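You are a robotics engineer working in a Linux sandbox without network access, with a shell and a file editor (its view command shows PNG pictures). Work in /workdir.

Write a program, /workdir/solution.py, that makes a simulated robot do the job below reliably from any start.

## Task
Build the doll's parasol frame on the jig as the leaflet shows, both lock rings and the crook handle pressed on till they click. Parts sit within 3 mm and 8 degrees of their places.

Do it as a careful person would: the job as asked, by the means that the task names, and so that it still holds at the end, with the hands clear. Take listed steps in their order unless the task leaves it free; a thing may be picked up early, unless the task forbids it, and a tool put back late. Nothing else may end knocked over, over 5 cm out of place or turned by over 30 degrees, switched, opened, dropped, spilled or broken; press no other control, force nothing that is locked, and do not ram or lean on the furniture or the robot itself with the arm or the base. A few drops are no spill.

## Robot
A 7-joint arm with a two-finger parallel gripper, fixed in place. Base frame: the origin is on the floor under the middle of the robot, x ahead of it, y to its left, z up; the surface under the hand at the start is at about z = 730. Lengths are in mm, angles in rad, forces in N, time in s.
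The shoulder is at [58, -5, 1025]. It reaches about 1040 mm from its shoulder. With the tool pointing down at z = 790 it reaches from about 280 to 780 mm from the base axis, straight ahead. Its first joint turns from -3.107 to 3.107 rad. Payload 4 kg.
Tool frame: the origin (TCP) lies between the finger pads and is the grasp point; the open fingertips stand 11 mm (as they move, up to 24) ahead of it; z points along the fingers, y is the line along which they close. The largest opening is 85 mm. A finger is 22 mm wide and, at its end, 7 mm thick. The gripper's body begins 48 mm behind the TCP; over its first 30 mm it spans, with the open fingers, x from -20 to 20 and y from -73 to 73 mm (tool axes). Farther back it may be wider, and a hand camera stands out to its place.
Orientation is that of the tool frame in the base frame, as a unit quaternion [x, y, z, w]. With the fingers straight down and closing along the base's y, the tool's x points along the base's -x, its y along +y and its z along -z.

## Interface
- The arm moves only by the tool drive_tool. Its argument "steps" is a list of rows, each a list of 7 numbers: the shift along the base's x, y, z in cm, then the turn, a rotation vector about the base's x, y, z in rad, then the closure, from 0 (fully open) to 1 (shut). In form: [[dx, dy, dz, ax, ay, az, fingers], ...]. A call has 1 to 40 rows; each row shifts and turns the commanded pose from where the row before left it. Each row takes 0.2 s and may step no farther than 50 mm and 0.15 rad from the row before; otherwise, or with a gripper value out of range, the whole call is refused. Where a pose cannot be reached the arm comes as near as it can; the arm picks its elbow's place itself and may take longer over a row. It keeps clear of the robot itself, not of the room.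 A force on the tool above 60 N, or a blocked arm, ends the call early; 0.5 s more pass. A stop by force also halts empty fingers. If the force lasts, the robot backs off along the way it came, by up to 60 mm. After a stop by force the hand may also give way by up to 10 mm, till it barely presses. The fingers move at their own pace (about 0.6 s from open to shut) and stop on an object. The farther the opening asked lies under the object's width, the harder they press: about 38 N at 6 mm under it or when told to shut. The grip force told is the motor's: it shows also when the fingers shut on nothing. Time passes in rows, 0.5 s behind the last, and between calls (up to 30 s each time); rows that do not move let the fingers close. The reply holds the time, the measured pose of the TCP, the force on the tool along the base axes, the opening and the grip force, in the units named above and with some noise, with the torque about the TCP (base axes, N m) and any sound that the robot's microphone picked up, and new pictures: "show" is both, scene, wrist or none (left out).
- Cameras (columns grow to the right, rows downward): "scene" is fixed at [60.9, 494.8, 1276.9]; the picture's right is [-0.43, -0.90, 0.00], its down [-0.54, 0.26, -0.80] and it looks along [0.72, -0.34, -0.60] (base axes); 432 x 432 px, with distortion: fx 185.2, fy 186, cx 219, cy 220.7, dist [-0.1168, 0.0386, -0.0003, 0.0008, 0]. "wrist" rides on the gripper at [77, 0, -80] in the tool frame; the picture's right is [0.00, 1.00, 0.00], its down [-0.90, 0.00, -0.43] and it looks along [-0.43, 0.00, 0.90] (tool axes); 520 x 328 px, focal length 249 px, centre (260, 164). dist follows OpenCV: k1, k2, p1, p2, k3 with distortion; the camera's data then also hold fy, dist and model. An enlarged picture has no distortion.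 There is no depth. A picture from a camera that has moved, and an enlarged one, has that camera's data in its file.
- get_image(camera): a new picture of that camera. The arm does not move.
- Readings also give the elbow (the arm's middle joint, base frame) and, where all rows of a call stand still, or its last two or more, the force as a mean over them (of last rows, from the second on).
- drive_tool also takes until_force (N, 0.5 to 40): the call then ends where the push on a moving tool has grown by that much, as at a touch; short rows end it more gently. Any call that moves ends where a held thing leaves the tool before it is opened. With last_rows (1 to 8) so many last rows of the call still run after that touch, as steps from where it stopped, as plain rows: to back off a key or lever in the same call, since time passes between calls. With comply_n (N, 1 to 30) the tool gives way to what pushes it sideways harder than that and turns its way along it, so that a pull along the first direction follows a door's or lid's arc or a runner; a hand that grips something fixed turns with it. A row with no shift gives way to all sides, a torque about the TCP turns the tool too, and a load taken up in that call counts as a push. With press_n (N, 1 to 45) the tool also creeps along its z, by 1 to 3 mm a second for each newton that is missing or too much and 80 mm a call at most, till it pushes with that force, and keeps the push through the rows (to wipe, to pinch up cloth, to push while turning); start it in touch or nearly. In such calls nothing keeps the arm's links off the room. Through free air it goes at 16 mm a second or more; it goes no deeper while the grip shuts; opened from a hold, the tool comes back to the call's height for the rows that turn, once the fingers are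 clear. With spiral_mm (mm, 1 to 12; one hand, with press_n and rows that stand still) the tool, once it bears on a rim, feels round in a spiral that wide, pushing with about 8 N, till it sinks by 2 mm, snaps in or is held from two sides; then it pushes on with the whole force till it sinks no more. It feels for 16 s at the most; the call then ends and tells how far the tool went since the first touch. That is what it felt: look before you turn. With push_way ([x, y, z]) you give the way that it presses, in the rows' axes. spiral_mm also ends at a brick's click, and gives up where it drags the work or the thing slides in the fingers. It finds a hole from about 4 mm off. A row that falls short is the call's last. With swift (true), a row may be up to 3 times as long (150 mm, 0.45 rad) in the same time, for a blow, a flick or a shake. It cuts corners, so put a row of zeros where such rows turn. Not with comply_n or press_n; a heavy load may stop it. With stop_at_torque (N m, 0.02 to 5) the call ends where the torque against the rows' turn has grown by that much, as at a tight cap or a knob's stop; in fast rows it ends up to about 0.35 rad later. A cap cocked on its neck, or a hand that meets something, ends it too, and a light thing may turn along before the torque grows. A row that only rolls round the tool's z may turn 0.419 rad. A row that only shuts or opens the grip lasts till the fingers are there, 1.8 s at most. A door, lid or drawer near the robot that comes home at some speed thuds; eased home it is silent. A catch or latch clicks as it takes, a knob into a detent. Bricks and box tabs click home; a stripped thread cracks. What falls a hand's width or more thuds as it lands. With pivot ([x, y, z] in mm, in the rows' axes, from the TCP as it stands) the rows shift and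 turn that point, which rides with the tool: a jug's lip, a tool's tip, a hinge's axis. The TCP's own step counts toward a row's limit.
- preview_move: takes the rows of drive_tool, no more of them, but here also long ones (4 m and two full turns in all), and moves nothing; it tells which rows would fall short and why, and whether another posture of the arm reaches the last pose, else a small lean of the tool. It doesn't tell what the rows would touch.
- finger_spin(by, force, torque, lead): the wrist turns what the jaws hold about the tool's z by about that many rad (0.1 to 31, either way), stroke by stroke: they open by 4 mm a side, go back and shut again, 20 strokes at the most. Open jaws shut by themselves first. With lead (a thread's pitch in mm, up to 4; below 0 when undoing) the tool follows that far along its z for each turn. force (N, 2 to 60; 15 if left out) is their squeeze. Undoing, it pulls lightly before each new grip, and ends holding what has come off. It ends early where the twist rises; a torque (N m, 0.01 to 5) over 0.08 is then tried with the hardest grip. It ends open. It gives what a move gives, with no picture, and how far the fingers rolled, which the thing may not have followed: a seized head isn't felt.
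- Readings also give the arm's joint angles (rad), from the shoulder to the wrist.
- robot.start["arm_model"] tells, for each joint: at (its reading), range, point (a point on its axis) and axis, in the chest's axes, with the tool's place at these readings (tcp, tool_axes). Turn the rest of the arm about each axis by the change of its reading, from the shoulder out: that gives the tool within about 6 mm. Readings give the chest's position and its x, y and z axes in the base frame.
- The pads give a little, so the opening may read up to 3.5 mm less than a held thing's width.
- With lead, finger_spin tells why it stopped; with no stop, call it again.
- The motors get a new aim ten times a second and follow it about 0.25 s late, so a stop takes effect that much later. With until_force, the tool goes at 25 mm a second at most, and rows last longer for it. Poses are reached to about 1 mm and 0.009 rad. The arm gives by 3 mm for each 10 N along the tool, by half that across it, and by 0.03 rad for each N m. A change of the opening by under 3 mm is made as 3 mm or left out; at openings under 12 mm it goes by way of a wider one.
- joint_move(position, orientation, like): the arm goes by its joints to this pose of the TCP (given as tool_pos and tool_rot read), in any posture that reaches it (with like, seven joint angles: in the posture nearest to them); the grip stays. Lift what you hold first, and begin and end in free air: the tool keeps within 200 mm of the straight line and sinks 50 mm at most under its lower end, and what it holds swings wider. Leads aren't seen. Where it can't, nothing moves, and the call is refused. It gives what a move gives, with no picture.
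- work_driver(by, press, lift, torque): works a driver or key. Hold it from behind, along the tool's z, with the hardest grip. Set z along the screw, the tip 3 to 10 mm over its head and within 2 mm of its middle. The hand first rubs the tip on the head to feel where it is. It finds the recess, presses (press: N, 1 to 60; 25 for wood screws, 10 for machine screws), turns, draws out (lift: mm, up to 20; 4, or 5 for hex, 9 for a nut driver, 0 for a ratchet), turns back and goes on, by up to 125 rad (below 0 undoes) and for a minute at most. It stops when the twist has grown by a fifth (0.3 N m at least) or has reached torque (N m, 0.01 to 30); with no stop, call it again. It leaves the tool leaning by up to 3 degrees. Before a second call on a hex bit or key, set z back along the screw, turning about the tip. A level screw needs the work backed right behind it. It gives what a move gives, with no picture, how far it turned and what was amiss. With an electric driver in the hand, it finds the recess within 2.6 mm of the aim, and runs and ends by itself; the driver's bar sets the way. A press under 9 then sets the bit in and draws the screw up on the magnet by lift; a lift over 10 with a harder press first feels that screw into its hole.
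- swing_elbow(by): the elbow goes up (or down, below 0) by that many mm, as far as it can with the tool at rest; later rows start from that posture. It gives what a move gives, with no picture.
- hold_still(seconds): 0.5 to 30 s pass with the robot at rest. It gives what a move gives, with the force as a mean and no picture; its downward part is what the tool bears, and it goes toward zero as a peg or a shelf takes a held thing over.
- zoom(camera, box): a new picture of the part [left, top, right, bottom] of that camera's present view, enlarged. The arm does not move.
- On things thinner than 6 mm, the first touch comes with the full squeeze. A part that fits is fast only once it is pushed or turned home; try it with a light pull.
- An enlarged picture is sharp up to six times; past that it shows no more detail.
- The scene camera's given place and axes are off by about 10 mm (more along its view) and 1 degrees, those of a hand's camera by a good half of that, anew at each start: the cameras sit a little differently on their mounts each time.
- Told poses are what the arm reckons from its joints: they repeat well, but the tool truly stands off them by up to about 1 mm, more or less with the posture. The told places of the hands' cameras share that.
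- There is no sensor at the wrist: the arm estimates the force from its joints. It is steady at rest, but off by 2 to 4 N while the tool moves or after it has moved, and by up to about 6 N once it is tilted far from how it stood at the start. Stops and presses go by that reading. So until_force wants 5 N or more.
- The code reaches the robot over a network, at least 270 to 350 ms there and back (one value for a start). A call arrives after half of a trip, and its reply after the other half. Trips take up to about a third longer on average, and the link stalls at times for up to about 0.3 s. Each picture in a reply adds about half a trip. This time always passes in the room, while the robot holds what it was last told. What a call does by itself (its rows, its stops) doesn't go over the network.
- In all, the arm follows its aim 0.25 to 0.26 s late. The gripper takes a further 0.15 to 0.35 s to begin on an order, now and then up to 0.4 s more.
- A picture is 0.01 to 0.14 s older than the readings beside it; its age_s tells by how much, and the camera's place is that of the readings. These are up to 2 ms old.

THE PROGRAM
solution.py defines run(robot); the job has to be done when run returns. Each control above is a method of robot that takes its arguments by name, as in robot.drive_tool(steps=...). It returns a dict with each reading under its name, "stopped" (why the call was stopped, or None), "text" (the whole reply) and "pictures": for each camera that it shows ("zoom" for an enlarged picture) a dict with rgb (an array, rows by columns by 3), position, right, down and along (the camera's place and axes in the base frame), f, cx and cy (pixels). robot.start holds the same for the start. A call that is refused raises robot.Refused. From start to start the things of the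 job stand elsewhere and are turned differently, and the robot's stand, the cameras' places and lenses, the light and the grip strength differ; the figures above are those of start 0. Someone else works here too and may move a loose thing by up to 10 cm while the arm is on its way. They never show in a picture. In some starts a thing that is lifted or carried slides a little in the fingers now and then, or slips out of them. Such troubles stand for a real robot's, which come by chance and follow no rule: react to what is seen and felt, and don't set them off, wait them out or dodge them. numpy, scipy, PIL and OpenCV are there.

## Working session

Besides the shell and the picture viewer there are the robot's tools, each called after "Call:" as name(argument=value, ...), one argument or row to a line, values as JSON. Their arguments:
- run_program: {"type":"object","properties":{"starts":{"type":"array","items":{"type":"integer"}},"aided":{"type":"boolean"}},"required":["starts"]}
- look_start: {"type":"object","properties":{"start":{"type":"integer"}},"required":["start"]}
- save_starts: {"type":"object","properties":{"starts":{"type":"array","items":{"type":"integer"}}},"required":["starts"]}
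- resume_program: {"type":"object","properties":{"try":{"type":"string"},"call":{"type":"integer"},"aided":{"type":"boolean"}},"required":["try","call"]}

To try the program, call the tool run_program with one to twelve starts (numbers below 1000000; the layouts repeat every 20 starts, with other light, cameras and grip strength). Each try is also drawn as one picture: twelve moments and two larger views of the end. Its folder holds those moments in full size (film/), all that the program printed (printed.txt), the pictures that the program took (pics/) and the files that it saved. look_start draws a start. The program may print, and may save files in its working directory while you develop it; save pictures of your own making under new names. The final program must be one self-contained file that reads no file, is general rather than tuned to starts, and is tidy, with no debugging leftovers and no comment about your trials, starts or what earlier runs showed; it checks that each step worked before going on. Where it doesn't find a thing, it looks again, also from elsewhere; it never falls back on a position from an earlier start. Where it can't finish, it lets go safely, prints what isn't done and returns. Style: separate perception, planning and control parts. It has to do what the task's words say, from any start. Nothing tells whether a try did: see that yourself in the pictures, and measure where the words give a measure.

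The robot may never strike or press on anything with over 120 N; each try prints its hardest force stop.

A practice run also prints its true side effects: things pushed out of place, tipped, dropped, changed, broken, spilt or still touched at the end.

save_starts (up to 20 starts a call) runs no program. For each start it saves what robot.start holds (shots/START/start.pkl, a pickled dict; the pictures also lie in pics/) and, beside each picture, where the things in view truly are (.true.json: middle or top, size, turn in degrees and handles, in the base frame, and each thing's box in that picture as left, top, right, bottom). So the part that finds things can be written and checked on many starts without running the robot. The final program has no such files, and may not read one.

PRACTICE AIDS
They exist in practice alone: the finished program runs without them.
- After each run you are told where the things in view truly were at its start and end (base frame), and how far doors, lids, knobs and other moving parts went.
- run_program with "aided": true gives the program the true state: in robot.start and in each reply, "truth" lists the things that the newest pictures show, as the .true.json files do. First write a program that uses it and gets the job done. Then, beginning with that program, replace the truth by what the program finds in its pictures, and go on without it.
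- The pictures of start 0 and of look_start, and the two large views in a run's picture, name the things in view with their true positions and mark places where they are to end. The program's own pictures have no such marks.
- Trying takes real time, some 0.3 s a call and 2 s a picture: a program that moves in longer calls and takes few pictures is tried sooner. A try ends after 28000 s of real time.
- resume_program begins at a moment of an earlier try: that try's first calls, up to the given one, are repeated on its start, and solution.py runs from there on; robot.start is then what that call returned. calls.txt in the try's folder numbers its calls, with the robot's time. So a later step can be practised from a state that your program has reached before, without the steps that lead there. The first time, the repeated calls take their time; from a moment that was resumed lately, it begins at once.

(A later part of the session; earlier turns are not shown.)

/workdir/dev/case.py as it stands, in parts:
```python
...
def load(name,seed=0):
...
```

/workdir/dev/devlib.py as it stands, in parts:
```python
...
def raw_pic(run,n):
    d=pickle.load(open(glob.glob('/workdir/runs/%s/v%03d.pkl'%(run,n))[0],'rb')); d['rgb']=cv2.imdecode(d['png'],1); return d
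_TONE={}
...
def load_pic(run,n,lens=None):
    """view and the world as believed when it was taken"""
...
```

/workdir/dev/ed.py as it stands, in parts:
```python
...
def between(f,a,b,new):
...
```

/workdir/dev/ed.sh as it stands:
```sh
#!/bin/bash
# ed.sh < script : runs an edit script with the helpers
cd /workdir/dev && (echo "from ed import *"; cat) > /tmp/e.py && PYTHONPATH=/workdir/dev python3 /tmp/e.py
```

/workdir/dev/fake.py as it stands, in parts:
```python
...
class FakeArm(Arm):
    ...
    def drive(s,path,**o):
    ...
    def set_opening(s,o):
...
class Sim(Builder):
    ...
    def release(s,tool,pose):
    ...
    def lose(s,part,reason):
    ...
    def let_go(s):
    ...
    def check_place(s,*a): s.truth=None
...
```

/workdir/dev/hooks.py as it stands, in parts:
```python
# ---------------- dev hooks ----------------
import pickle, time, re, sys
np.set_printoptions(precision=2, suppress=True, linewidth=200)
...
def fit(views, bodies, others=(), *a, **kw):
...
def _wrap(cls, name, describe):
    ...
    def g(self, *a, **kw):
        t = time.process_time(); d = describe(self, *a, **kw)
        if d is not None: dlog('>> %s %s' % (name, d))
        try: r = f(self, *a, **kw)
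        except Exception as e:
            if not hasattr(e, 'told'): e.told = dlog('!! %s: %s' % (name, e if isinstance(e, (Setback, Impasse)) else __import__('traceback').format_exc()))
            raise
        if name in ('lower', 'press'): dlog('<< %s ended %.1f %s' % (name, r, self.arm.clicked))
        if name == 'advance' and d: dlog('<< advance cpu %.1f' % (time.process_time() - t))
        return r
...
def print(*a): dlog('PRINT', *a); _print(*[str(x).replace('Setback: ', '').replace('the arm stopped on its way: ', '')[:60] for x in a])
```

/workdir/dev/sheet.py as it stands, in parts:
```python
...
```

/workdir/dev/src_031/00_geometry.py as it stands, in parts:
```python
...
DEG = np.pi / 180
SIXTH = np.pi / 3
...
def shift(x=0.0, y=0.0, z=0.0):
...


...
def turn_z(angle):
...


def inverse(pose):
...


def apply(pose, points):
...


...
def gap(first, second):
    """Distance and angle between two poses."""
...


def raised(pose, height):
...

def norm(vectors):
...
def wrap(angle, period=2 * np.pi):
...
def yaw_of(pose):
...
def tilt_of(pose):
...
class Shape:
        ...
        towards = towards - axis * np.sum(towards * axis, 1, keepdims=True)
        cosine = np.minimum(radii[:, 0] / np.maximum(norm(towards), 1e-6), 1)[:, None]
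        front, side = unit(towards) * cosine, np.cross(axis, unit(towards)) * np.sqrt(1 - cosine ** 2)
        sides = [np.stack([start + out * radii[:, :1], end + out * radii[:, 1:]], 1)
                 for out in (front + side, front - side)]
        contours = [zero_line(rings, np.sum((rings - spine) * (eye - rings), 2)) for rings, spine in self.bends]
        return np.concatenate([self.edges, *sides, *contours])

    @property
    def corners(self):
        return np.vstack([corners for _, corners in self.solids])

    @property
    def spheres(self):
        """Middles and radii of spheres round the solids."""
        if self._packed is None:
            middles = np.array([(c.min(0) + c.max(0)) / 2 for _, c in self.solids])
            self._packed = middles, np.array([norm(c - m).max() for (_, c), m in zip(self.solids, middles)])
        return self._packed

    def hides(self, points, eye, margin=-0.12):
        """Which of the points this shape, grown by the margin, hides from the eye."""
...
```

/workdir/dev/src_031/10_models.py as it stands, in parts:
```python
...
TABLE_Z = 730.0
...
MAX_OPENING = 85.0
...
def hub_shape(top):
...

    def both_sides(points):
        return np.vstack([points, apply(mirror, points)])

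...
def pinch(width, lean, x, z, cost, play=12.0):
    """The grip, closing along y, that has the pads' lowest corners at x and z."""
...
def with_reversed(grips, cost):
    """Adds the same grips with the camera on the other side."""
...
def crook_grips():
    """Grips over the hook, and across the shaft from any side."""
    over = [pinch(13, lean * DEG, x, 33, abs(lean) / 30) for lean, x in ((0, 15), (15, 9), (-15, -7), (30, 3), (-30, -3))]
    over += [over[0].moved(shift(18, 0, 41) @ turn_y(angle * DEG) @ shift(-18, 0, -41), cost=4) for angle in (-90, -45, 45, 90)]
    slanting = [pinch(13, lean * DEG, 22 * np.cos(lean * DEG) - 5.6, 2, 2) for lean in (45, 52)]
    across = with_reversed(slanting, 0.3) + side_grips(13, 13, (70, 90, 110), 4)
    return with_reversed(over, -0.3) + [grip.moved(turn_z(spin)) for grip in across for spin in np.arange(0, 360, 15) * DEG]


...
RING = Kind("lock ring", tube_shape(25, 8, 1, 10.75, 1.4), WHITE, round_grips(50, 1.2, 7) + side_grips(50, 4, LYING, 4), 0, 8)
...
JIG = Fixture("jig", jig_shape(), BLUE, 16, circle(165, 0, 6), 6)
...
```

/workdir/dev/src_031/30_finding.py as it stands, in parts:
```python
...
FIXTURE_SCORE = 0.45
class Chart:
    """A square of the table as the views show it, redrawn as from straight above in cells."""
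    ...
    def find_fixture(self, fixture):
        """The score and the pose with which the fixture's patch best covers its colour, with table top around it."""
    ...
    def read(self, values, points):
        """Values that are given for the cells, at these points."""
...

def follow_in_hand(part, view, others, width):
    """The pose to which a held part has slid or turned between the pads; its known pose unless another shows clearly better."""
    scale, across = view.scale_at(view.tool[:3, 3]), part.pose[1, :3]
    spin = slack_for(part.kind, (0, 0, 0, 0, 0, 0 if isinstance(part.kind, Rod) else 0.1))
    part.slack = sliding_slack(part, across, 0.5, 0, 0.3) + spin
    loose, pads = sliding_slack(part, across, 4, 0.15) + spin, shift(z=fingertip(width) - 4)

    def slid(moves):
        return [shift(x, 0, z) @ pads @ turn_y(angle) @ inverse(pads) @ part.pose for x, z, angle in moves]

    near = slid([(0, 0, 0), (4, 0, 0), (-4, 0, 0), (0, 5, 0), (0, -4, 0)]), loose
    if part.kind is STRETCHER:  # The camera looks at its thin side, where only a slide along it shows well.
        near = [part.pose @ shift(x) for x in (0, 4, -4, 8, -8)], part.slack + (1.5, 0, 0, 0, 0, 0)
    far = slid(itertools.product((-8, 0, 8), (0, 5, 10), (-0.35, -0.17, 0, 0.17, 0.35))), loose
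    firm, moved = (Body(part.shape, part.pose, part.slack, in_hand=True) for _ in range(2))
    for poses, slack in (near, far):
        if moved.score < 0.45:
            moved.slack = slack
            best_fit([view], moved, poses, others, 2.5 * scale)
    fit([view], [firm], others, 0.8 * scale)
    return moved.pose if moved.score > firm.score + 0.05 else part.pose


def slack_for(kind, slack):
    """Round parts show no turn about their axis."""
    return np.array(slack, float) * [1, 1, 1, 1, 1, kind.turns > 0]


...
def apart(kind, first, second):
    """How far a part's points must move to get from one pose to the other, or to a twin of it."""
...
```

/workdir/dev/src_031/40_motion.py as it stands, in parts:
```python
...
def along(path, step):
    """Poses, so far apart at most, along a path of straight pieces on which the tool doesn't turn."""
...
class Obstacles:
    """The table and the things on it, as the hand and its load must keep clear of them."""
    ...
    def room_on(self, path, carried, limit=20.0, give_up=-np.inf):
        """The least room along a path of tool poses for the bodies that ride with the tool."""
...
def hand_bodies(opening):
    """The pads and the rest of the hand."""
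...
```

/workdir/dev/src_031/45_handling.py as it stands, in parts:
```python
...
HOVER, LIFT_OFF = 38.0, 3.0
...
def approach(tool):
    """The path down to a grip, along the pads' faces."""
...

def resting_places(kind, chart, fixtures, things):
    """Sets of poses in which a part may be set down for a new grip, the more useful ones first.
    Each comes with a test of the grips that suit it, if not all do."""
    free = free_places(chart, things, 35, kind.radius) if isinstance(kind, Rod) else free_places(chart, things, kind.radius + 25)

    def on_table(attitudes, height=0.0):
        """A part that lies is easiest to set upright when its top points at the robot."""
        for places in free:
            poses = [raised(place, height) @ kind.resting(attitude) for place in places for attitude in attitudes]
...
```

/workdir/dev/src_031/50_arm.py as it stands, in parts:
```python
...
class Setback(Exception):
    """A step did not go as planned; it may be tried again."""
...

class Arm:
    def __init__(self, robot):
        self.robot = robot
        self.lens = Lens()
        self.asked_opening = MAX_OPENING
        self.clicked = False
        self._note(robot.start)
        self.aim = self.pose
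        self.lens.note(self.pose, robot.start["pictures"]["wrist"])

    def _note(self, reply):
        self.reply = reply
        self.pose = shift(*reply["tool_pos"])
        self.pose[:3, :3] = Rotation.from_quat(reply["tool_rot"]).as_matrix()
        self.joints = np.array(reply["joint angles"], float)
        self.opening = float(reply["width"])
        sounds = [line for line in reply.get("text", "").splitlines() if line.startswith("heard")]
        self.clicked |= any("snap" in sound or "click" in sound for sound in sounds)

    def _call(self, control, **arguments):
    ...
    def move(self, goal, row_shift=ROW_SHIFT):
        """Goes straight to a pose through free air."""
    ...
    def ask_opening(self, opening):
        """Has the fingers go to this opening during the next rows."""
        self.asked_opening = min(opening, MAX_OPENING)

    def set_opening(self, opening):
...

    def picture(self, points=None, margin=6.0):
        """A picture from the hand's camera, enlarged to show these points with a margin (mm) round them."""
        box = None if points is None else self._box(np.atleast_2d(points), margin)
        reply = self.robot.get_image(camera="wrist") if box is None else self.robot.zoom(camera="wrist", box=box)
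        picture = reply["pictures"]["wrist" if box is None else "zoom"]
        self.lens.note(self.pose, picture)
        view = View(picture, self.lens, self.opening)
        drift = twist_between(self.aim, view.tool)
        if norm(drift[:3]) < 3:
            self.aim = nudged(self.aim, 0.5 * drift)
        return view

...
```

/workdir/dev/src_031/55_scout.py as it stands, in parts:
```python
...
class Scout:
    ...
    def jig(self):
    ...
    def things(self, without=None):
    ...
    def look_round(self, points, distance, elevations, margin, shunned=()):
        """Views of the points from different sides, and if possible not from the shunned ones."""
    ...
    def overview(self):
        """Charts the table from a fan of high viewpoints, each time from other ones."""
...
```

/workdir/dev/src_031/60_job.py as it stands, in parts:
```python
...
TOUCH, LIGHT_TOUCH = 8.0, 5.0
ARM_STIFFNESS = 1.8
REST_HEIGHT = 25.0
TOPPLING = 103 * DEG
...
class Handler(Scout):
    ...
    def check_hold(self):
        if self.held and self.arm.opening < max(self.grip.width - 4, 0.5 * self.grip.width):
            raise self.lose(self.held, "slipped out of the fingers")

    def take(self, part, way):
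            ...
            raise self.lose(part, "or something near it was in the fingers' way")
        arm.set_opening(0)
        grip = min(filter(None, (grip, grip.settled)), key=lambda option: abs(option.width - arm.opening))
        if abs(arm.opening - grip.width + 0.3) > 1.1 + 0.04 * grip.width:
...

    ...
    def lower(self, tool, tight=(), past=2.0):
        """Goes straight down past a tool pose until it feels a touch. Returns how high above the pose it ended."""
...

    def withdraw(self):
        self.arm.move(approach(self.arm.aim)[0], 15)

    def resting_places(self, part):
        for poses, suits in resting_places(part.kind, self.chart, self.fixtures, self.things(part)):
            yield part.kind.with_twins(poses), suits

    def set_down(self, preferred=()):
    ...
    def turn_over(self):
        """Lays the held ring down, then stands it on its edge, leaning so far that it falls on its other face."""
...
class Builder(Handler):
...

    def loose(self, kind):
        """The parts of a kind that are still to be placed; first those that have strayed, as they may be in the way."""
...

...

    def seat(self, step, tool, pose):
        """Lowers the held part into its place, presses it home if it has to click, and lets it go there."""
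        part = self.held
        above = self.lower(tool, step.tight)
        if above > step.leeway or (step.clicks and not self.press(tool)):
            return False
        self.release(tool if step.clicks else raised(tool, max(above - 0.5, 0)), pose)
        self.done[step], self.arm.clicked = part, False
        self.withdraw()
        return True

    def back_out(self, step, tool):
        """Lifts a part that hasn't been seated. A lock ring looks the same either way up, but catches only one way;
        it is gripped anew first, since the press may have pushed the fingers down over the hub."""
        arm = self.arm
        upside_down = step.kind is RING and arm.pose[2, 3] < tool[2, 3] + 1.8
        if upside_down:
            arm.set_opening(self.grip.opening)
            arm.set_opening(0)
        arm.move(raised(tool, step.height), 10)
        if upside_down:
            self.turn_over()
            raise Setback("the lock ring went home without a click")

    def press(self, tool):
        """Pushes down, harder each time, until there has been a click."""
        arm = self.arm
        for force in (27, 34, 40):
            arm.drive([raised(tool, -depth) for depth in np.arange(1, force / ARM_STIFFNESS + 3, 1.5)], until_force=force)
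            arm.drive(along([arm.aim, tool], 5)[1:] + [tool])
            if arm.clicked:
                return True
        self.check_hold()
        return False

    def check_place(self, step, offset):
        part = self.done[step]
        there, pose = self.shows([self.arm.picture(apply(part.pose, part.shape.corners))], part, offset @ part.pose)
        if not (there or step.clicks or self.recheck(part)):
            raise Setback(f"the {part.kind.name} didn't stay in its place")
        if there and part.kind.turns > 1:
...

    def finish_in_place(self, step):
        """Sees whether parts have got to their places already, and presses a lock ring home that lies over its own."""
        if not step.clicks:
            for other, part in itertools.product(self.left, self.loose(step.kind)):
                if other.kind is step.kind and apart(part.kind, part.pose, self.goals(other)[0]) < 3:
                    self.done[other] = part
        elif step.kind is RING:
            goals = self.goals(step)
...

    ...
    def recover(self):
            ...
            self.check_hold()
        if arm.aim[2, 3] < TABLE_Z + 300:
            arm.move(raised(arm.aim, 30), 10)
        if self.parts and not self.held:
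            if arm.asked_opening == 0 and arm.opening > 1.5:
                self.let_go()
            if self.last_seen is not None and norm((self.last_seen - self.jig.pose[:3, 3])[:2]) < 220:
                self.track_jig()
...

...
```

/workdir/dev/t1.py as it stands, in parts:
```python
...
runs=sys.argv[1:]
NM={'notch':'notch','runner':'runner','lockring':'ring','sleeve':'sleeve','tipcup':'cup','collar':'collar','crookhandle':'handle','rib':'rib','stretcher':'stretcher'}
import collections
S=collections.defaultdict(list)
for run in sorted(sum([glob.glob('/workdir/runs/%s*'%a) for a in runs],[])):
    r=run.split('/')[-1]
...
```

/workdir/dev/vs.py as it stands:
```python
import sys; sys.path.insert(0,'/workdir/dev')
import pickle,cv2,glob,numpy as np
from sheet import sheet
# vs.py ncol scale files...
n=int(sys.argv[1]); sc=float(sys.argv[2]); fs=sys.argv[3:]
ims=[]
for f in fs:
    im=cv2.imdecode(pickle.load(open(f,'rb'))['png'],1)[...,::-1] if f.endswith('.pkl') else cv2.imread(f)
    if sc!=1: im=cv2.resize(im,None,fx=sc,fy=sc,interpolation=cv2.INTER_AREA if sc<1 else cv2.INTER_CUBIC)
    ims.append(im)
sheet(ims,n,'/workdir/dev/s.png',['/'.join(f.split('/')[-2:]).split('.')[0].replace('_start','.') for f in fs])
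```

```bash
cd /workdir && for r in 032_start111 032_start101 026_start12 025_start6; do echo == $r; awk '/advance ========== 19/{f=1} f' runs/$r/log.txt | grep  "until_force\|lower ended\|drive_tool2 \|sight" | cut -c1-170; done; python3 dev/vs.py 3 0.8 $(ls runs/032_start111/f*_sight_crook* | head -3) $(ls runs/032_start114/f*_sight_crook* | tail -3)
```

```text
== 032_start111
  #356 833.0s drive_tool2 up-1  pos [604.2 317.8 835.1] F [1.5 2.  0.8] w 24.5  
  #357 835.6s drive_tool9 up-5 {'until_force': 8.0} pos [604.5 317.7 797.5] F [ 0.4 -0.1  1.2] w 24.5  
fit93 sight crookhandle 0.64 d [ 0.23 -0.15  0.21  0.81  0.29  1.94] jig 0.72 d [ 0.12 -0.02  0.04  0.    0.    0.  ]
  #362 845.5s drive_tool2 up0  pos [ 308.3  473.6 1008.5] F [ 0.8 -0.8 -0.6] w 13.3  
  #363 848.8s drive_tool16 up-5 {'until_force': 8.0} pos [309.1 473.2 983. ] F [ 0.8  2.6 -0.3] w 13.3 stopped in row 12: the force on the tool changed by as much as was 
<< lower ended 11.5 False
fit96 sight crookhandle 0.64 d [ 0.27 -0.21  0.15  0.41  0.05  0.9 ] jig 0.72 d [-0.01  0.04  0.11  0.    0.    0.  ]
  #371 873.1s drive_tool2 up0  pos [ 308.9  473.6 1008.5] F [1.  1.3 0.8] w 13.3  
  #372 876.3s drive_tool16 up-5 {'until_force': 8.0} pos [309.  472.7 982.7] F [-0.6  1.2 -0.9] w 13.3 stopped in row 12: the force on the tool changed by as much as was 
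<< lower ended 11.1 False
  #374 879.3s drive_tool2 up-0  pos [ 308.   474.3 1007.7] F [-0.3  0.8 -0.5] w 13.3  
fit97 sight crookhandle 0.59 d [ 0.35 -0.09  0.21 -1.37 -0.31 -2.8 ] jig 0.73 d [-0.12  0.14 -0.    0.    0.    0.  ]
fit98 sight crookhandle 0.64 d [ 0.37 -0.19  0.3   0.58 -0.4   1.28] jig 0.71 d [ 0.04 -0.09  0.05  0.    0.    0.  ]
fit99 sight crookhandle 0.61 d [ 0.41 -0.18  0.23  0.63 -0.24  1.15] jig 0.73 d [ 0.16 -0.07  0.01  0.    0.    0.  ]
  #380 886.4s drive_tool2 up0  pos [ 309.8  473.4 1007.5] F [-0.1 -0.6  0.4] w 13.3  
  #381 889.5s drive_tool16 up-5 {'until_force': 8.0} pos [309.6 473.  983.2] F [-0.6  1.3  1.9] w 13.3 stopped in row 11: the force on the tool changed by as much as was 
<< lower ended 11.8 False
  #383 892.5s drive_tool2 up-0  pos [ 307.7  473.7 1007.6] F [1.5 1.2 0.2] w 13.3  
fit100 sight crookhandle 0.63 d [ 0.37 -0.2   0.24  0.63 -0.14  1.3 ] jig 0.72 d [0.31 0.17 0.17 0.   0.   0.  ]
  #385 894.7s drive_tool2 up0  pos [ 308.3  472.1 1007.7] F [1.5 1.1 0.3] w 13.3  
  #386 898.7s drive_tool16 up-5 {'until_force': 8.0} pos [308.6 472.5 971.6] F [0.1 0.2 4.3] w 13.3  
<< lower ended -0.0 False
  #387 902.2s drive_tool12 up1 {'until_force': 27} pos [308.8 471.8 970.2] F [0.7 0.6 1.9] w 13.3 stopped in row 12: the force on the tool changed by as much as was asked
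  #388 903.4s drive_tool2 up1  pos [309.  472.1 970.3] F [ 1.8 -2.1 -1.6] w 13.3  
== 032_start101
  #342 818.2s drive_tool2 up-1  pos [704.3 278.4 837.7] F [ 0.3  0.7 -1.9] w 24.9  
  #343 820.9s drive_tool9 up-5 {'until_force': 8.0} pos [704.  278.5 800.2] F [0.7 0.6 1. ] w 24.9  
fit91 sight crookhandle 0.67 d [-0.04 -0.03  0.09 -0.07 -0.12 -0.41] jig 0.71 d [-0.31  0.54  0.01  0.    0.    0.  ]
fit92 sight crookhandle 0.62 d [0.04 0.1  0.03 0.21 0.12 1.15] jig 0.73 d [-0.35  0.28  0.11  0.    0.    0.  ]
  #350 833.1s drive_tool2 up0  pos [ 413.2  438.8 1005.7] F [ 1.2  0.7 -0.7] w 13.1  
  #351 836.8s drive_tool16 up-5 {'until_force': 8.0} pos [412.3 439.2 975.9] F [-0.6  1.2  0.4] w 13.1 stopped in row 14: the force on the tool changed by as much as was 
<< lower ended 5.9 False
fit95 sight crookhandle 0.64 d [-0.47 -0.13 -0.94 -0.21  1.68  0.88] jig 0.80 d [-0.32 -0.05  0.06  0.    0.    0.  ]
  #359 861.1s drive_tool2 up0  pos [ 411.8  439.2 1006.5] F [ 1.4 -0.2 -0.7] w 13.1  
  #360 865.0s drive_tool15 up-5 {'until_force': 8.0} pos [411.3 440.3 973.8] F [-0.8  0.3  6.5] w 13.1  
<< lower ended 2.8 False
  #361 868.2s drive_tool12 up1 {'until_force': 27} pos [410.7 440.2 972.4] F [-5.3 -3.  27.3] w 13.1  heard: snap
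== 026_start12
  #410 980.7s drive_tool2 up-1  pos [638.7 347.7 836.2] F [0.  0.7 0.4] w 24.7  
  #411 983.3s drive_tool9 up-5 {'until_force': 8.0} pos [638.5 348.4 799.2] F [-0.3  0.6  1.1] w 24.7  
fit134 sight crookhandle 0.58 d [ 0.07 -0.04 -0.09  0.05  0.04  0.19] jig 0.72 d [-0.36 -0.06  0.13  0.    0.    0.  ]
  #416 993.1s drive_tool2 up0  pos [ 343.7  507.9 1008. ] F [ 0.9 -0.7 -1.2] w 13.3  
  #417 996.0s drive_tool15 up-5 {'until_force': 8.0} pos [343.6 507.8 983.8] F [-0.1  1.7  1. ] w 13.3 stopped in row 11: the force on the tool changed by as much as was 
<< lower ended 11.3 []
fit137 sight crookhandle 0.56 d [ 0.03 -0.13 -0.04 -0.45  0.07 -0.64] jig 0.71 d [-0.63 -0.19 -0.16  0.    0.    0.  ]
  #425 1010.5s drive_tool2 up0  pos [ 342.9  507.1 1008.3] F [ 1.7  2.6 -1.6] w 13.3  
  #426 1014.4s drive_tool16 up-5 {'until_force': 8.0} pos [342.9 507.  972.8] F [ 0.2 -0.1  3.8] w 13.3  
<< lower ended 0.7 []
  #427 1017.6s drive_tool12 up1 {'until_force': 27} pos [343.4 507.1 971. ] F [-0.7 -5.  24.2] w 13.3  heard: snap
== 025_start6
  #344 835.1s drive_tool2 up-1  pos [ 702.5 -201.3  835.1] F [ 1.   0.8 -0.6] w 25.3  
  #345 837.7s drive_tool9 up-5 {'until_force': 8.0} pos [ 702.3 -201.9  797.9] F [ 1.7 -0.7 -0.8] w 25.3  
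fit90 sight crookhandle 0.64 d [ 0.01  0.   -0.02 -0.04 -0.01 -0.06] jig 0.76 d [-0.34  0.24 -0.09  0.    0.    0.  ]
  #350 848.0s drive_tool2 up0  pos [ 602.   116.8 1008. ] F [ 1.5  0.5 -1.3] w 13.2  
  #351 851.2s drive_tool16 up-5 {'until_force': 8.0} pos [601.5 116.8 983.1] F [ 2.3  1.4 -1.1] w 13.2 stopped in row 12: the force on the tool changed by as much as was 
<< lower ended 11.4 []
fit93 sight crookhandle 0.64 d [ 0.    0.03  0.03 -0.15 -0.07 -0.26] jig 0.75 d [-0.42  0.01 -0.22  0.    0.    0.  ]
  #359 867.8s drive_tool2 up0  pos [ 602.1  116.2 1008.9] F [ 0.8  0.4 -1. ] w 13.2  
  #360 871.8s drive_tool16 up-5 {'until_force': 8.0} pos [601.9 116.3 971.9] F [-0.1  0.2  2. ] w 13.2  
<< lower ended 0.4 []
  #361 875.1s drive_tool12 up1 {'until_force': 27} pos [601.8 116.1 971.4] F [-5.1 -1.7 23.9] w 13.2  
```

View /workdir/dev/s.png

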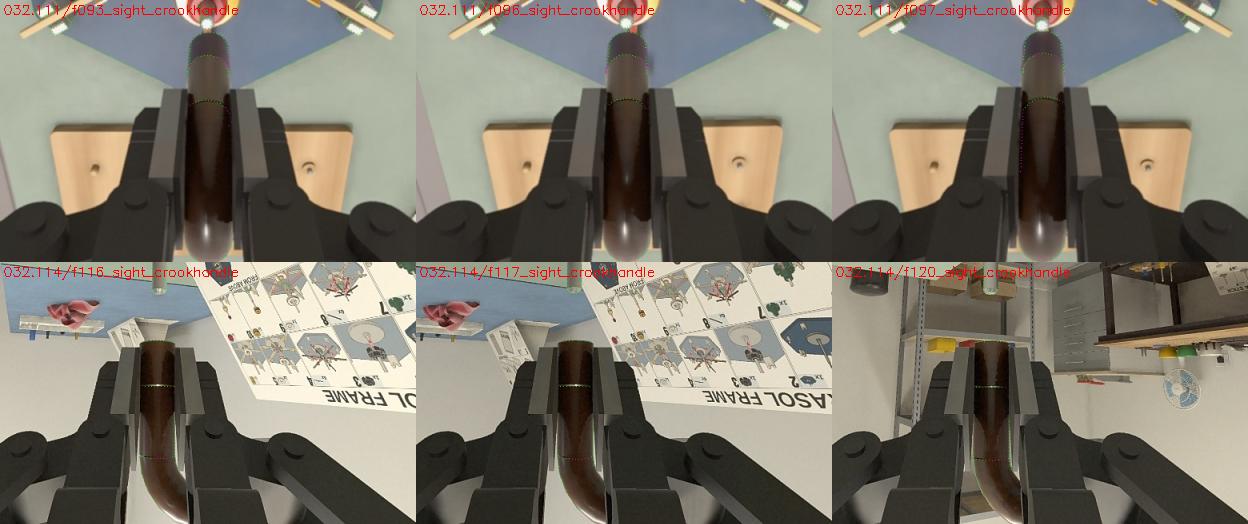

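```bash
cd /workdir && tail -16 runs/032_start113/log.txt | cut -c1-170; sed -n '/^class Obstacles/,/^def waypoints/p' src/40_motion.py; cat > dev/t2.py <<'E'
from devlib import *
NM={'notch':'notch','runner':'runner','lockring':'ring','sleeve':'sleeve','tipcup':'cup','collar':'collar','crookhandle':'handle','rib':'rib','stretcher':'stretcher'}
import inspect
src=open('/workdir/src/30_finding.py').read()
i=src.index('def follow_in_hand'); j=src.index('def slack_for')
body=src[i:j]; body=body[:body.rindex('    return moved.pose')]+'    return firm, moved\n'
exec(body.replace('def follow_in_hand','def both'))
out=[]
for run in sorted(sum([glob.glob('/workdir/runs/%s*'%a) for a in sys.argv[2:]],[])):
    r=run.split('/')[-1]
    F=sorted(glob.glob(run+'/v*.pkl')); was=False
    for n in range(1,len(F)+1):
        d=pickle.load(open(run+'/v%03d.pkl'%n,'rb'))
        held=[(a,p) for a,p,h,pl in d['state'] if h]
        first=bool(held) and not was; was=bool(held)
        if not first or not d.get('grip') or d['f']<300: continue
        v,W=load_pic(r,n); part=[b for b in W if b.in_hand][0]; K=part.kind; a=held[0][0]
        part.pose=inverse(d['grip'][0]); p0=part.pose
        firm,moved=both(part,v,[b for b in W if not b.in_hand],d['grip'][1])
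        c=apply(v.tool@p0,K.middle)
        T=[t for t in (d['truth'] or []) if t['name'].endswith(NM[a]) and norm(np.array(t['centre'])-c)<40]
        def err(p):
            if not T: return (np.nan,np.nan)
            t=min(T,key=lambda t:norm(np.array(t['centre'])-c)); P=v.tool@p; bt=np.degrees(tilt_of(P))
            return norm(np.array(t['centre'])-apply(P,K.middle)),min(abs(t['tilt']-bt),abs(180-t['tilt']-bt))
        out.append((r,n,a,firm.score,moved.score,apart(K,moved.pose,p0),err(p0),err(moved.pose)))
pickle.dump(out,open(sys.argv[1],'wb'))
E
cd dev && (OMP_NUM_THREADS=1 python3 t2.py a.pkl 026 027 025 & OMP_NUM_THREADS=1 python3 t2.py b.pkl 032; wait); python3 - <<'E'
import pickle,numpy as np
R=pickle.load(open('a.pkl','rb'))+pickle.load(open('b.pkl','rb'))
print(len(R))
for r in R:
    if (r[4]>r[3]+0.05 and r[5]>2) or r[6][0]>3.5 or r[6][1]>3.5: print('%-13s %3d %-11s firm %.2f moved %.2f diff %.2f disp %4.1f | err known %.1f %.0f  moved %.1f %.0f'%(*r[:5],r[4]-r[3],r[5],*r[6],*r[7]))
E
```

```text
    in hand off grip [ 0.12 -0.16 -0.46  1.13 -0.15  5.31]
  #404 991.8s drive_tool2 up0  pos [543.7 150.5 975.9] F [-2.1  0.9 -1.5] w 13.6  
  #405 995.7s drive_tool15 up-5 {'until_force': 8.0} pos [544.7 150.1 940.8] F [-2.6  1.   4.6] w 13.6  
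<< lower ended 0.5 False
  #406 998.9s drive_tool12 up1 {'until_force': 27} pos [544.8 150.3 931.5] F [-3.7 -0.4 17.8] w 13.6  heard: snap
  #407 1000.8s drive_tool5 up18  pos [544.2 151.2 935.5] F [ -2.7   0.8 -18.1] w 13.6  
<< press ended 1.0 True
>> release at [553. 170. 914.] up [0. 0. 1.] tool z [ 0.28  0.75 -0.6 ]
  #408 1001.9s drive_tool1 up0  pos [544.6 151.5 936. ] F [ -2.8   1.  -18.6] w 13.6  
  #409 1003.9s drive_tool1 up0  pos [544.8 151.1 936.7] F [-1.   0.4 -0.2] w 25.5  
  #410 1005.8s drive_tool5 up38  pos [543.9 148.6 977.9] F [-3.  -1.9 -3.9] w 25.5  
  pic110 #411 zoom 4.7 view-aim [-0.27 -1.48  1.03] q [-0.38  0.5  -0.24  1.92 -1.11  0.91  2.2 ]
fit137 check_place crookhandle worth 0.39 edge 0.20 d [-0.73 -0.46  0.08 -1.68  0.17 -7.21]
<< advance cpu 15.5
  #412 1007.9s drive_tool3 up60  pos [ 544.2  150.1 1039.1] F [-2.8  1.3 -1.6] w 25.5  
PRINT The frame is built.
class Obstacles:
    """The table and the things on it, as the hand and its load must keep clear of them."""

    def __init__(self, bodies):
        self.bodies = list(bodies)
        self.points = np.vstack([np.zeros((0, 3))] + [apply(body.pose, skin(body.shape)) for body in self.bodies])
        self.boxes = [apply(body.pose, body.shape.corners) for body in self.bodies]
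        self.boxes = [(corners.min(0), corners.max(0)) for corners in self.boxes]

    def room(self, shape, pose, limit=20.0):
        """How far a shape at this pose stays from everything, up to the limit."""
        corners = apply(pose, shape.corners)
        low, high = corners.min(0) - limit, corners.max(0) + limit
        room = min(limit, corners[:, 2].min() - TABLE_Z)
        near = self.points[np.all((self.points > low) & (self.points < high), 1)]
        if len(near):
            room = min(room, shape.clearance(apply(inverse(pose), near), limit).min())
        for body, (start, end) in zip(self.bodies, self.boxes):
            inside = corners[np.all((corners > start - limit) & (corners < end + limit), 1)]
            if len(inside):
                room = min(room, body.shape.clearance(apply(inverse(body.pose), inside), limit).min())
        return room

    def room_on(self, path, carried, limit=20.0, give_up=-np.inf):
        """The least room along a path of tool poses for the bodies that ride with the tool."""
        least = limit
        for pose, body in itertools.product(path, carried):
            least = min(least, self.room(body.shape, pose @ body.pose, least))
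            if least < give_up:
                break
        return least


def hand_bodies(opening):
    """The pads and the rest of the hand."""
    return [Body(shape(round(opening)), np.eye(4), in_hand=True) for shape in (pads_shape, bulk_shape)]


def work_strain(work):
    """The least strain with which any posture gets through these tool poses."""
    starts = postures(work[0])
    return track(starts, along(work, 60))[1].min() if len(starts) else UNUSABLE


def lifted(pose, height, upright):
    """The pose raised to this height, set upright if wanted, and drawn in or out where the arm needs that."""
    if height <= pose[2, 3] and not upright:
        return pose
    farthest = np.clip(norm(wrist_of(pose) - SHOULDER), 700, 720)
    pose = raised(pose, max(height - pose[2, 3], 0))
    if upright:
        pose = shift(*pose[:3, 3]) @ tool_axes(side_and_slant(pose)[0])
    reach = wrist_of(pose) - SHOULDER
    flat = np.clip(norm(reach[:2]), 230, np.sqrt(max(farthest ** 2 - reach[2] ** 2, 230 ** 2)))
    return shift(*(unit(reach[:2]) * flat - reach[:2])) @ pose


@dataclass
class Route:
    """Rows to drive, then (if the posture has to change) a move by the joints, then more rows."""
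    first: list
    swap: tuple = None
    last: list = field(default_factory=list)


def waypoints(start, goal):
356
025_start9     91 crookhandle firm 0.61 moved 0.71 diff 0.10 disp 10.1 | err known 3.7 2  moved 6.6 2
026_start12    92 stretcher   firm 0.69 moved 0.76 diff 0.06 disp  2.5 | err known 3.3 4  moved 1.5 4
026_start14    39 rib         firm 0.83 moved 0.81 diff -0.03 disp  4.0 | err known 4.3 2  moved 3.4 0
026_start18    36 rib         firm 0.85 moved 0.87 diff 0.02 disp  7.6 | err known 3.9 4  moved 9.0 2
026_start19    84 lockring    firm 0.60 moved 0.61 diff 0.01 disp  2.0 | err known 0.9 4  moved 0.5 0
027_start10    76 sleeve      firm 0.71 moved 0.72 diff 0.01 disp  2.7 | err known 2.5 5  moved 0.3 0
027_start18    39 rib         firm 0.83 moved 0.89 diff 0.06 disp  6.1 | err known 1.9 3  moved 5.4 1
027_start3     39 rib         firm 0.86 moved 0.87 diff 0.00 disp  3.2 | err known 1.9 4  moved 3.9 3
027_start3     95 crookhandle firm 0.74 moved 0.81 diff 0.06 disp  8.3 | err known nan nan  moved nan nan
032_start101   88 crookhandle firm 0.60 moved 0.66 diff 0.06 disp  7.5 | err known nan nan  moved nan nan
032_start106   87 crookhandle firm 0.73 moved 0.80 diff 0.07 disp  8.2 | err known 1.6 1  moved 2.4 10
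032_start113   64 runner      firm 0.48 moved 0.71 diff 0.23 disp  2.0 | err known 1.8 0  moved 1.3 0
032_start114   24 notch       firm 0.62 moved 0.80 diff 0.18 disp  5.4 | err known 3.0 1  moved 1.0 0
032_start114   37 rib         firm 0.81 moved 0.80 diff -0.00 disp  2.1 | err known 5.6 7  moved 6.5 6
032_start114  113 crookhandle firm 0.56 moved 0.64 diff 0.08 disp  6.3 | err known 1.7 1  moved 5.9 1
```

```bash
cd /workdir && dev/ed.sh <<'E'
# arm
sub(A,'''        self.asked_opening = MAX_OPENING
        self.clicked = False
''','''        self.asked_opening, self.gripping = MAX_OPENING, False
        self.clicks = 0
''')
sub(A,'''        sounds = [line for line in reply.get("text", "").splitlines() if line.startswith("heard")]
        self.clicked |= any("snap" in sound or "click" in sound for sound in sounds)
''','''        sounds = " ".join(line for line in reply.get("text", "").splitlines() if line.startswith("heard"))
        self.clicks += sounds.count("snap") + sounds.count("click") - sounds.count("pop")
        self.slipped = "left the tool" in (reply.get("stopped") or "")
''')
sub(A,'''class Arm:
    def __init__''','''class Arm:
    """Keeps the latest readings, the commanded pose (aim), and how many push fits it has heard click home and stay."""

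    def __init__''')
sub(A,'''        self.asked_opening = min(opening, MAX_OPENING)
''','''        self.asked_opening, self.gripping = min(opening, MAX_OPENING), False
''')
sub(A,'''    def picture(self, points=None''','''    def squeeze(self, width):
        """Grips a thing of this width with full force, yet so that the fingers won't shut far should it slip out."""
        self.set_opening(max(width - 9, 0))
        self.gripping = True

    def picture(self, points=None''')
# job
sub(J,'''        if self.held and self.arm.opening < max(self.grip.width - 4, 0.5 * self.grip.width):''',
'''        if self.held and (self.arm.slipped or self.arm.opening < max(self.grip.width - 4, 0.5 * self.grip.width)):''')
sub(J,'''        arm.set_opening(0)
        grip = min(filter''','''        arm.squeeze(min(option.width for option in (grip, grip.settled) if option))
        grip = min(filter''')
between(J,'    def withdraw(self):','    def resting_places','''    def withdraw(self):
        """Draws the hand off: upwards or, if something is in that way, back along the fingers."""
        arm, obstacles = self.arm, Obstacles(self.things())
        goals = approach(arm.aim)[0], arm.aim @ shift(z=-HOVER)
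        arm.move(max(goals, key=lambda goal: obstacles.room_on(along([arm.aim, goal], 4), hand_bodies(arm.opening), 0)), 15)

''')
sub(J,'''    def loose(self, kind):''','''    @property
    def spare_clicks(self):
        """Above 0 once the part at hand has clicked home; below 0 if one that had done so has come off."""
        return self.arm.clicks - sum(step.clicks for step in self.done)

    def loose(self, kind):''')
between(J,'    def seat(self, step, tool, pose):','    def check_place(self','''    def seat(self, step, tool, pose):
        """Lowers the held part into its place, presses it home if it has to click, and lets it go there."""
        arm, part = self.arm, self.held
        above = self.lower(tool, step.tight)
        if above > step.leeway and not isinstance(step.kind, Rod):  # A chamfer may have led it aside: go on from there.
            tool = shift(*(arm.pose - tool)[:2, 3]) @ tool
            above = self.lower(tool, step.tight)
        if above > step.leeway or (step.clicks and not self.press(tool)):
            return False
        self.release(arm.aim if step.clicks else raised(tool, max(above - 0.5, 0)), pose)
        self.done[step] = part
        self.withdraw()
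        if self.spare_clicks < 0:
            raise self.lose(part, "has come off again")
        return True

    def back_out(self, step, tool):
        """Lifts a part that hasn't been seated. A lock ring looks the same either way up, but catches only one way;
        it is gripped anew first, since the press may have pushed the fingers down over the hub."""
        arm = self.arm
        upside_down = step.kind is RING and arm.pose[2, 3] < tool[2, 3] + 1.8
        if upside_down:
            arm.set_opening(self.grip.opening)
            arm.move(tool, 5)
            arm.squeeze(self.grip.width)
        arm.move(raised(arm.aim, (tool - arm.aim)[2, 3] + step.height), 10)
        if upside_down:
            self.turn_over()
            raise Setback("the lock ring went home without a click")

    def press(self, tool):
        """Pushes down, harder each time, until there has been a click. As the fingers may slide, they ease off where they end."""
        arm = self.arm
        for force in (27, 34, 40):
            depths = np.arange((tool - arm.aim)[2, 3] + 1, force / ARM_STIFFNESS + 3, 1.5)
            arm.drive([raised(tool, -depth) for depth in depths], until_force=force)
            eased = raised(arm.pose, PAD_GIVE * max(arm.reply["force"][2], 0))
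            arm.drive(along([arm.aim, eased], 5)[1:] + [eased])
            if self.spare_clicks > 0:
                return True
            self.check_hold()
        return False

''')
sub(J,'ARM_STIFFNESS = 1.8\n','ARM_STIFFNESS, PAD_GIVE = 1.8, 0.1  # N per mm, mm per N\n')
sub(J,'''        if not step.clicks:
            for other, part in itertools.product(self.left, self.loose(step.kind)):
                if other.kind is step.kind and apart(part.kind, part.pose, self.goals(other)[0]) < 3:
                    self.done[other] = part
''','''        if not step.clicks or self.spare_clicks > 0:
            for other, part in itertools.product(self.left, self.loose(step.kind)):
                if other.kind is step.kind and any(apart(part.kind, part.pose, goal) < 3 for goal in self.goals(other)[:other.directions]):
                    self.done[other] = part
''')
sub(J,'''        if arm.aim[2, 3] < TABLE_Z + 300:
            arm.move(raised(arm.aim, 30), 10)
        if self.parts and not self.held:
            if arm.asked_opening == 0 and arm.opening > 1.5:
                self.let_go()
''','''        caught = arm.gripping and not self.held
        if caught and Obstacles(self.things()).room_on([arm.pose], hand_bodies(arm.opening)[:1], 4) < 4:
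            arm.set_opening(self.grip.opening)  # The fingers may have shut on the stick, or on whatever else is there.
        if arm.aim[2, 3] < TABLE_Z + 300:
            arm.move(raised(arm.aim, 30), 10)
        if self.parts and not self.held:
            if arm.gripping and arm.opening > arm.asked_opening + 1.5:
                self.let_go()
''')
sub(F,'''    return moved.pose if moved.score > firm.score + 0.05 else part.pose''','''    return moved.pose if moved.score > firm.score + 0.035 + 0.012 * min(apart(part.kind, moved.pose, part.pose), 12) else part.pose''')
sub(M,'''    """Grips over the hook, and across the shaft from any side."""''','''    """Grips over the hook, best with the camera on the side where it sees the socket, and across the shaft from any side."""''')
sub(M,'''    over = [pinch(13, lean * DEG, x, 33, abs(lean) / 30) for''','''    over = [pinch(13, lean * DEG, x, 33, 2 + abs(lean) / 30) for''')
sub(M,'''shift(-18, 0, -41), cost=4) for angle''','''shift(-18, 0, -41), cost=4) for angle''')
sub(M,'''with_reversed(over, -0.3)''','''with_reversed(over, -2.3)''')
sub('/workdir/dev/hooks.py','self.arm.clicked','self.arm.clicks')
E
grep -n "def shift" -A8 src/00_geometry.py; grep -n "^def along" -A12 src/00_geometry.py;  grep -n "def stretch" -A10 src/*.py; grep -n "clicked" src/*.py dev/*.py | head; grep -n "heard\|def _snap\|snap" dev/fake.py | head
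```

```text
27:def shift(x=0.0, y=0.0, z=0.0):
28-    pose = np.eye(4)
29-    pose[:3, 3] = x, y, z
30-    return pose
31-
32-
33-def turn(vector):
34-    pose = np.eye(4)
35-    pose[:3, :3] = cv2.Rodrigues(np.asarray(vector, float))[0]
src/40_motion.py:123:def stretch(start, end, row_shift=ROW_SHIFT, long_way=False, bow=0.0, eased=True):
src/40_motion.py-124-    """The poses of the rows from one pose to another, starting and ending gently."""
src/40_motion.py-125-    probe = blend(start, end, (0, 0.02, 0.5, 0.52, 0.98, 1), long_way, bow)
src/40_motion.py-126-    full = max(50 * np.max([np.divide(gap(a, b), (row_shift, ROW_TURN)) for a, b in zip(probe[::2], probe[1::2])]), 0.01)
src/40_motion.py-127-    count = int(np.ceil(full + 1.5 * eased))
src/40_motion.py-128-    speeds = np.minimum(1, (np.minimum(np.arange(count), np.arange(count)[::-1]) + 1) / 2.5) if eased else np.ones(count)
src/40_motion.py-129-    while speeds.max() * full > speeds.sum():
src/40_motion.py-130-        speeds = np.insert(speeds, len(speeds) // 2, speeds.max())
src/40_motion.py-131-    return blend(start, end, np.cumsum(speeds) / speeds.sum(), long_way, bow)
src/40_motion.py-132-
src/40_motion.py-133-
src/60_job.py:231:        """Above 0 once the part at hand has clicked home; below 0 if one that had done so has come off."""
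dev/fake.py:10:        s.pose=s.aim=pose; s.joints=joints; s.opening=s.asked_opening=opening; s.clicked=False; s.reply={'force':[0,0,0]}; s.width=None; s.rows=0; s.slip=None
dev/fake.py:18:        if o.get('until_force',0)>20: s.clicked=True
dev/hooks.py:110:        if name in ('lower', 'press'): dlog('<< %s ended %.1f %s' % (name, r, self.arm.clicked))
56:        s.snap=s.state(q,part); return 'slip'
129:            if B.drops and bad!='FLOOR': pickle.dump(B.snap,open('/workdir/dev/cases/%s.pkl'%name,'wb'))Traceback (most recent call last):
  File "/tmp/e.py", line 120, in <module>
    sub('/workdir/dev/hooks.py','self.arm.clicked','self.arm.clicks')
    ~~~^^^^^^^^^^^^^^^^^^^^^^^^^^^^^^^^^^^^^^^^^^^^^^^^^^^^^^^^^^^^^^
  File "/workdir/dev/ed.py", line 2, in sub
    f='/workdir/'+f; s=open(f).read(); assert s.count(a)==1,(f,s.count(a),a); open(f,'w').write(s.replace(a,b))
                       ~~~~^^^
FileNotFoundError: [Errno 2] No such file or directory: '/workdir//workdir/dev/hooks.py'
```

```bash
cd /workdir && grep -ho "heard: [a-z, ]*" runs/*/log.txt | tr ',' '\n' | sed 's/heard: //; s/^ *//; s/ *$//' | sort | uniq -c; dev/ed.sh <<'E'
sub(A,'''        self.clicks = 0
''','''        self.clicked = False
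''')
between(A,'        sounds = " ".join','        self.slipped =','''        self.heard = re.findall(r"\\w+", " ".join(re.findall(r"^heard:(.*)", reply.get("text", ""), re.MULTILINE)))
        for sound in self.heard:
            self.clicked = sound in ("snap", "click") or (self.clicked and sound != "pop")
''')
sub(A,'''and how many push fits it has heard click home and stay."""''','''and whether a push fit has been heard to click home."""''')
between(J,'    @property\n    def spare_clicks','    def loose(self, kind):','')
sub(J,'''        self.done[step] = part
        self.withdraw()
        if self.spare_clicks < 0:
''','''        self.done[step], arm.clicked = part, False
        self.withdraw()
        if step.clicks and "pop" in arm.heard:
''')
sub(J,'if self.spare_clicks > 0:\n                return True','if arm.clicked:\n                return True')
sub(J,'''        if not step.clicks or self.spare_clicks > 0:
            for other, part in itertools.product(self.left, self.loose(step.kind)):
                if other.kind is step.kind and any(apart(part.kind, part.pose, goal) < 3 for goal in self.goals(other)[:other.directions]):
''','''        if not step.clicks:
            for other, part in itertools.product(self.left, self.loose(step.kind)):
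                if other.kind is step.kind and apart(part.kind, part.pose, self.goals(other)[0]) < 3:
''')
E
sed -n 1,25p src/00_geometry.py; grep -n "def along" -A10 src/*.py; cat dev/fake.py | head -60
```

```text
      2 pop
    191 snap
     44 thud
"""Builds the doll's parasol frame on its jig.

The file has five parts: geometry, models of the things, perception, planning and control;
the job at its end puts them together. Lengths are in mm, angles in rad, forces in N.
Poses are 4 x 4 matrices in the base frame unless their name says otherwise.
"""
import contextlib
import functools
import itertools
from dataclasses import dataclass, field, replace

import cv2
import numpy as np
from scipy.ndimage import map_coordinates
from scipy.spatial import ConvexHull, KDTree
from scipy.spatial.transform import Rotation

# ======================================================================================
# Geometry
# ======================================================================================

DEG = np.pi / 180
SIXTH = np.pi / 3
UP = np.array([0.0, 0.0, 1.0])

src/40_motion.py:134:def along(path, step):
src/40_motion.py-135-    """Poses, so far apart at most, along a path of straight pieces on which the tool doesn't turn."""
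src/40_motion.py-136-    poses = [path[0]]
src/40_motion.py-137-    for start, end in zip(path, path[1:]):
src/40_motion.py-138-        chord = end[:3, 3] - start[:3, 3]
src/40_motion.py-139-        poses += [shift(*(part * chord)) @ start for part in np.linspace(0, 1, int(np.ceil(norm(chord) / step)) + 1)[1:]]
src/40_motion.py-140-    return poses
src/40_motion.py-141-
src/40_motion.py-142-
src/40_motion.py-143-def surface_points(shape, spacing=4.0):
src/40_motion.py-144-    """Points along a shape's edges and round sides."""
# offline harness: real planning and control code, kinematic arm, true perception, simulated drops
from devlib import *
import devlib, phys
DL=devlib.__dict__
class V:
    def __init__(s,tool): s.tool=tool; s.eye=apply(tool,NOMINAL_MOUNT[:3,3])
    def scale_at(s,p): return 1
class FakeArm(Arm):
    def __init__(s,pose,joints,opening):
        s.pose=s.aim=pose; s.joints=joints; s.opening=s.asked_opening=opening; s.clicked=False; s.reply={'force':[0,0,0]}; s.width=None; s.rows=0; s.slip=None
    def drive(s,path,**o):
        B=s.B
        for k,p in enumerate(path):
            if B.held and s.slip is not None and p[2,3]>s.z0+34:
                s.slip-=1
                if s.slip<=0 and not o: return B.drop(s.aim,p)
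            s.joints=track(s.joints[None],[p])[0][0]; s.pose=s.aim=p; s.rows+=1
        if o.get('until_force',0)>20: s.clicked=True
        if not B.held and s.width is None: s.opening=s.asked_opening
    def follow(s,route):
        st=s.drive(route.first)
        if route.swap and not st: s.joints=route.swap[1]; s.pose=s.aim=route.swap[0]; st=s.drive(route.last); s.B.note('swap')
        if st: raise Setback(st)
    def centre_elbow(s,allowed):
        if elbow_offset(*forward(s.joints[None])[::2])[0]>allowed:
            o=postures(s.aim)
            if len(o):
                o=o[np.argsort(np.abs(o-s.joints).max(1)+elbow_offset(*forward(o)[::2])/60)[:1]]; s.joints=track(o,[s.aim])[0][0]
    def set_opening(s,o):
        s.ask_opening(o); s.opening=s.width-0.3 if o==0 and s.width else o; s.width=None
    def picture(s,points=None,margin=0): return V(s.aim)
def _fit(views,bodies,*a,**k):
    for b in bodies: b.score=1
DL.update(fit=_fit,follow_up=lambda *a:True,follow_in_hand=lambda *a:None)
def jig_rel(B,p):
    m=p.middle; out=[]
    for f,b in B.fixtures.items():
        l=apply(inverse(b.pose),m)
        if f is JIG and norm(l[:2])<175: out.append('jig r%.0f'%norm(l[:2]))
        if f in (BOARD,RACK) and np.all(np.abs(l[:2])<np.abs(f.patch[:,:2]).max(0)+15): out.append(f.name)
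    return '%s h%.0f up%s'%(' '.join(out) or 'table',m[2]-TABLE_Z,str(p.pose[2,:3].round(1)+0).replace('  ',' '))
class Sim(Builder):
    verbose=False
    def note(s,t):
        s.trace.append(t)
        if s.verbose: print('   ',t,flush=True)
    def on_table(s,pts):
        c=np.clip(np.round((pts[:,:2]-s.chart.places[0,0])/s.chart.cell).astype(int),0,len(s.chart.places)-1); return s.top[c[:,1],c[:,0]]>0
    def settle(s,part,pose,v=(0,0,0),w=(0,0,0)):
        p=phys.fall(part.shape,pose,s.things(part),v,w,s.on_table); q=Part(part.shape,p,kind=part.kind,stray=True); s.truth=q; return q
    def drop(s,a,b):
        part=s.held; s.arm.slip=None; s.arm.opening=0; r=s.rng
        q=s.settle(part,a@part.pose,(b[:3,3]-a[:3,3])/0.2+r.normal(size=3)*15,r.normal(size=3)*1.5)
        s.note('DROP h%.0f -> %s'%(apply(a@part.pose,part.kind.middle)[2]-TABLE_Z,jig_rel(s,q))); s.drops+=1
        if q.middle[2]<TABLE_Z-20: raise Impasse('FLOOR')
        s.snap=s.state(q,part); return 'slip'
    def state(s,q,old):
        done={id(p):LEAFLET_STEPS.index(k) for k,p in s.done.items()}
        return dict(run=s.run,pose=s.arm.aim,joints=s.arm.joints,state=[(f.name,b.pose,False,None) for f,b in s.fixtures.items()]+[(b.kind.name.replace(' ',''),b.pose,b is q,done.get(id(b))) for b in [*s.parts,q] if b is not old])
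    def take(s,part,way):
```

```bash
cd /workdir && grep -l "heard: pop" runs/*/log.txt; grep -B4 -A3 "heard: pop" $(grep -l "heard: pop" runs/*/log.txt | head -1) | cut -c1-170; dev/ed.sh <<'E'
sub(G,'import itertools\n','import itertools\nimport re\n')
between(S,'''        if seen.score < FIXTURE_SCORE:
            pose = Chart(views''','''        if np.max(np.divide(gap(seen.pose''','''        if seen.score < FIXTURE_SCORE:
            seen.pose = self.jig_in(Chart(views, self.jig.pose[:3, 3], 330, 4))
            fit(views, [seen], others, 8, wobble=0.3)
        if seen.score < FIXTURE_SCORE:
            self.overview()
            seen.pose = self.jig_in(self.chart)
            views = self.look_round(apply(seen.pose, [0, 0, 50]), 280, (68, 68), 150)
            fit(views, [seen], others, 8, wobble=0.3)
        if seen.score < FIXTURE_SCORE:
            raise Setback("the jig isn't to be seen")
''')
sub(S,'''    def track_jig(self):''','''    def jig_in(self, chart):
        """The jig's pose as a chart shows it, turned as little as may be from its known one."""
        pose = chart.find_fixture(JIG)[1]
        return pose @ turn_z(SIXTH * round(wrap(yaw_of(self.jig.pose) - yaw_of(pose)) / SIXTH))

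    def track_jig(self):''')
E
sed -i 's/^import pickle, time, re, sys/import pickle, time, sys/' dev/hooks.py; sed -n '/def find_fixture/,/def spots/p' src/30_finding.py
```

```text
runs/019_start7/log.txt
runs/032_start114/log.txt
  #193 447.7s drive_tool38 {'until_force': 8.0} pos [416.6 434.1 937.9] F [-0.6 -0.9  1.6] w 49.7 stopped in row 7: the force on the tool changed by as much as was asked;
<< lower ended 133.5 []
  #194 449.4s drive_tool4  pos [416.7 433.6 962.4] F [ 0.3  0.2 -0.8] w 49.7  
>> set_down 
  #195 457.0s drive_tool24  pos [701.   15.3 833.4] F [ 0.  -0.5  4.2] w 47.2 stopped in row 24: the force on the tool passed its limit at 63 N (the readings are from aft
!! set_down: the arm stopped on its way: stopped in row 24: the force on the tool passed its limit at 63 N (the readings are from after the stop); the commanded pose is n
!! put: the arm stopped on its way: stopped in row 24: the force on the tool passed its limit at 63 N (the readings are from after the stop); the commanded pose is now th
!! build: the arm stopped on its way: stopped in row 24: the force on the tool passed its limit at 63 N (the readings are from after the stop); the commanded pose is now 
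    def find_fixture(self, fixture):
        """The score and the pose with which the fixture's patch best covers its colour, with table top around it."""
        colours = self.colours(fixture.colour, fixture.level) - self.colours(TABLE_TOP, fixture.level)
        stencil, matches = Chart([], np.zeros(2), norm(fixture.patch).max() + 40, self.cell), []
        for yaw in np.arange(0, 2 * np.pi / fixture.turns, 2.5 * DEG):
            patch, whole = apply(turn_z(yaw), fixture.patch), apply(turn_z(yaw), fixture.shape.corners)
            inside = stencil.footprint(patch)
            around = stencil.footprint(patch, 20) & ~inside & ~stencil.footprint(whole)
            score = cv2.filter2D(colours, -1, inside / inside.sum() - around / around.sum(), borderType=cv2.BORDER_CONSTANT)
            matches.append((score.max() / 2, level_pose([*self.places.reshape(-1, 2)[score.argmax()], TABLE_Z], yaw)))
        return max(matches, key=lambda match: match[0])

    def table(self):
        """The cells of the table top, with all that stands on it."""
        bare = cv2.morphologyEx((self.colours(TABLE_TOP, 0) > 0.6).astype(np.uint8), cv2.MORPH_OPEN, np.ones((3, 3)))
        _, labels, stats, _ = cv2.connectedComponentsWithStats(bare)
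        large = np.flatnonzero(stats[1:, cv2.CC_STAT_AREA] * self.cell ** 2 > 100 ** 2) + 1
        return cv2.erode(self.footprint(self.places[np.isin(labels, large)]) if len(large) else bare, np.ones((3, 3)))

    def read(self, values, points):
        """Values that are given for the cells, at these points."""
        return map_coordinates(values, ((points[:, :2] - self.places[0, 0]) / self.cell).T[::-1], order=1)

    def inland(self, points):
        """How far these points are from the table's edge."""
        return self.read(self._edge_distances, points) * self.cell

    def _edge_distances(self):
        return cv2.distanceTransform(self.table, cv2.DIST_L2, 5)

    def table_in(self, view):
        """The view's pixels that look onto the table."""
        return cv2.warpPerspective(self.table.astype(np.float32), self.mapping(view, 0), tuple(view.size))

    def spots(self, kind, clues):
```

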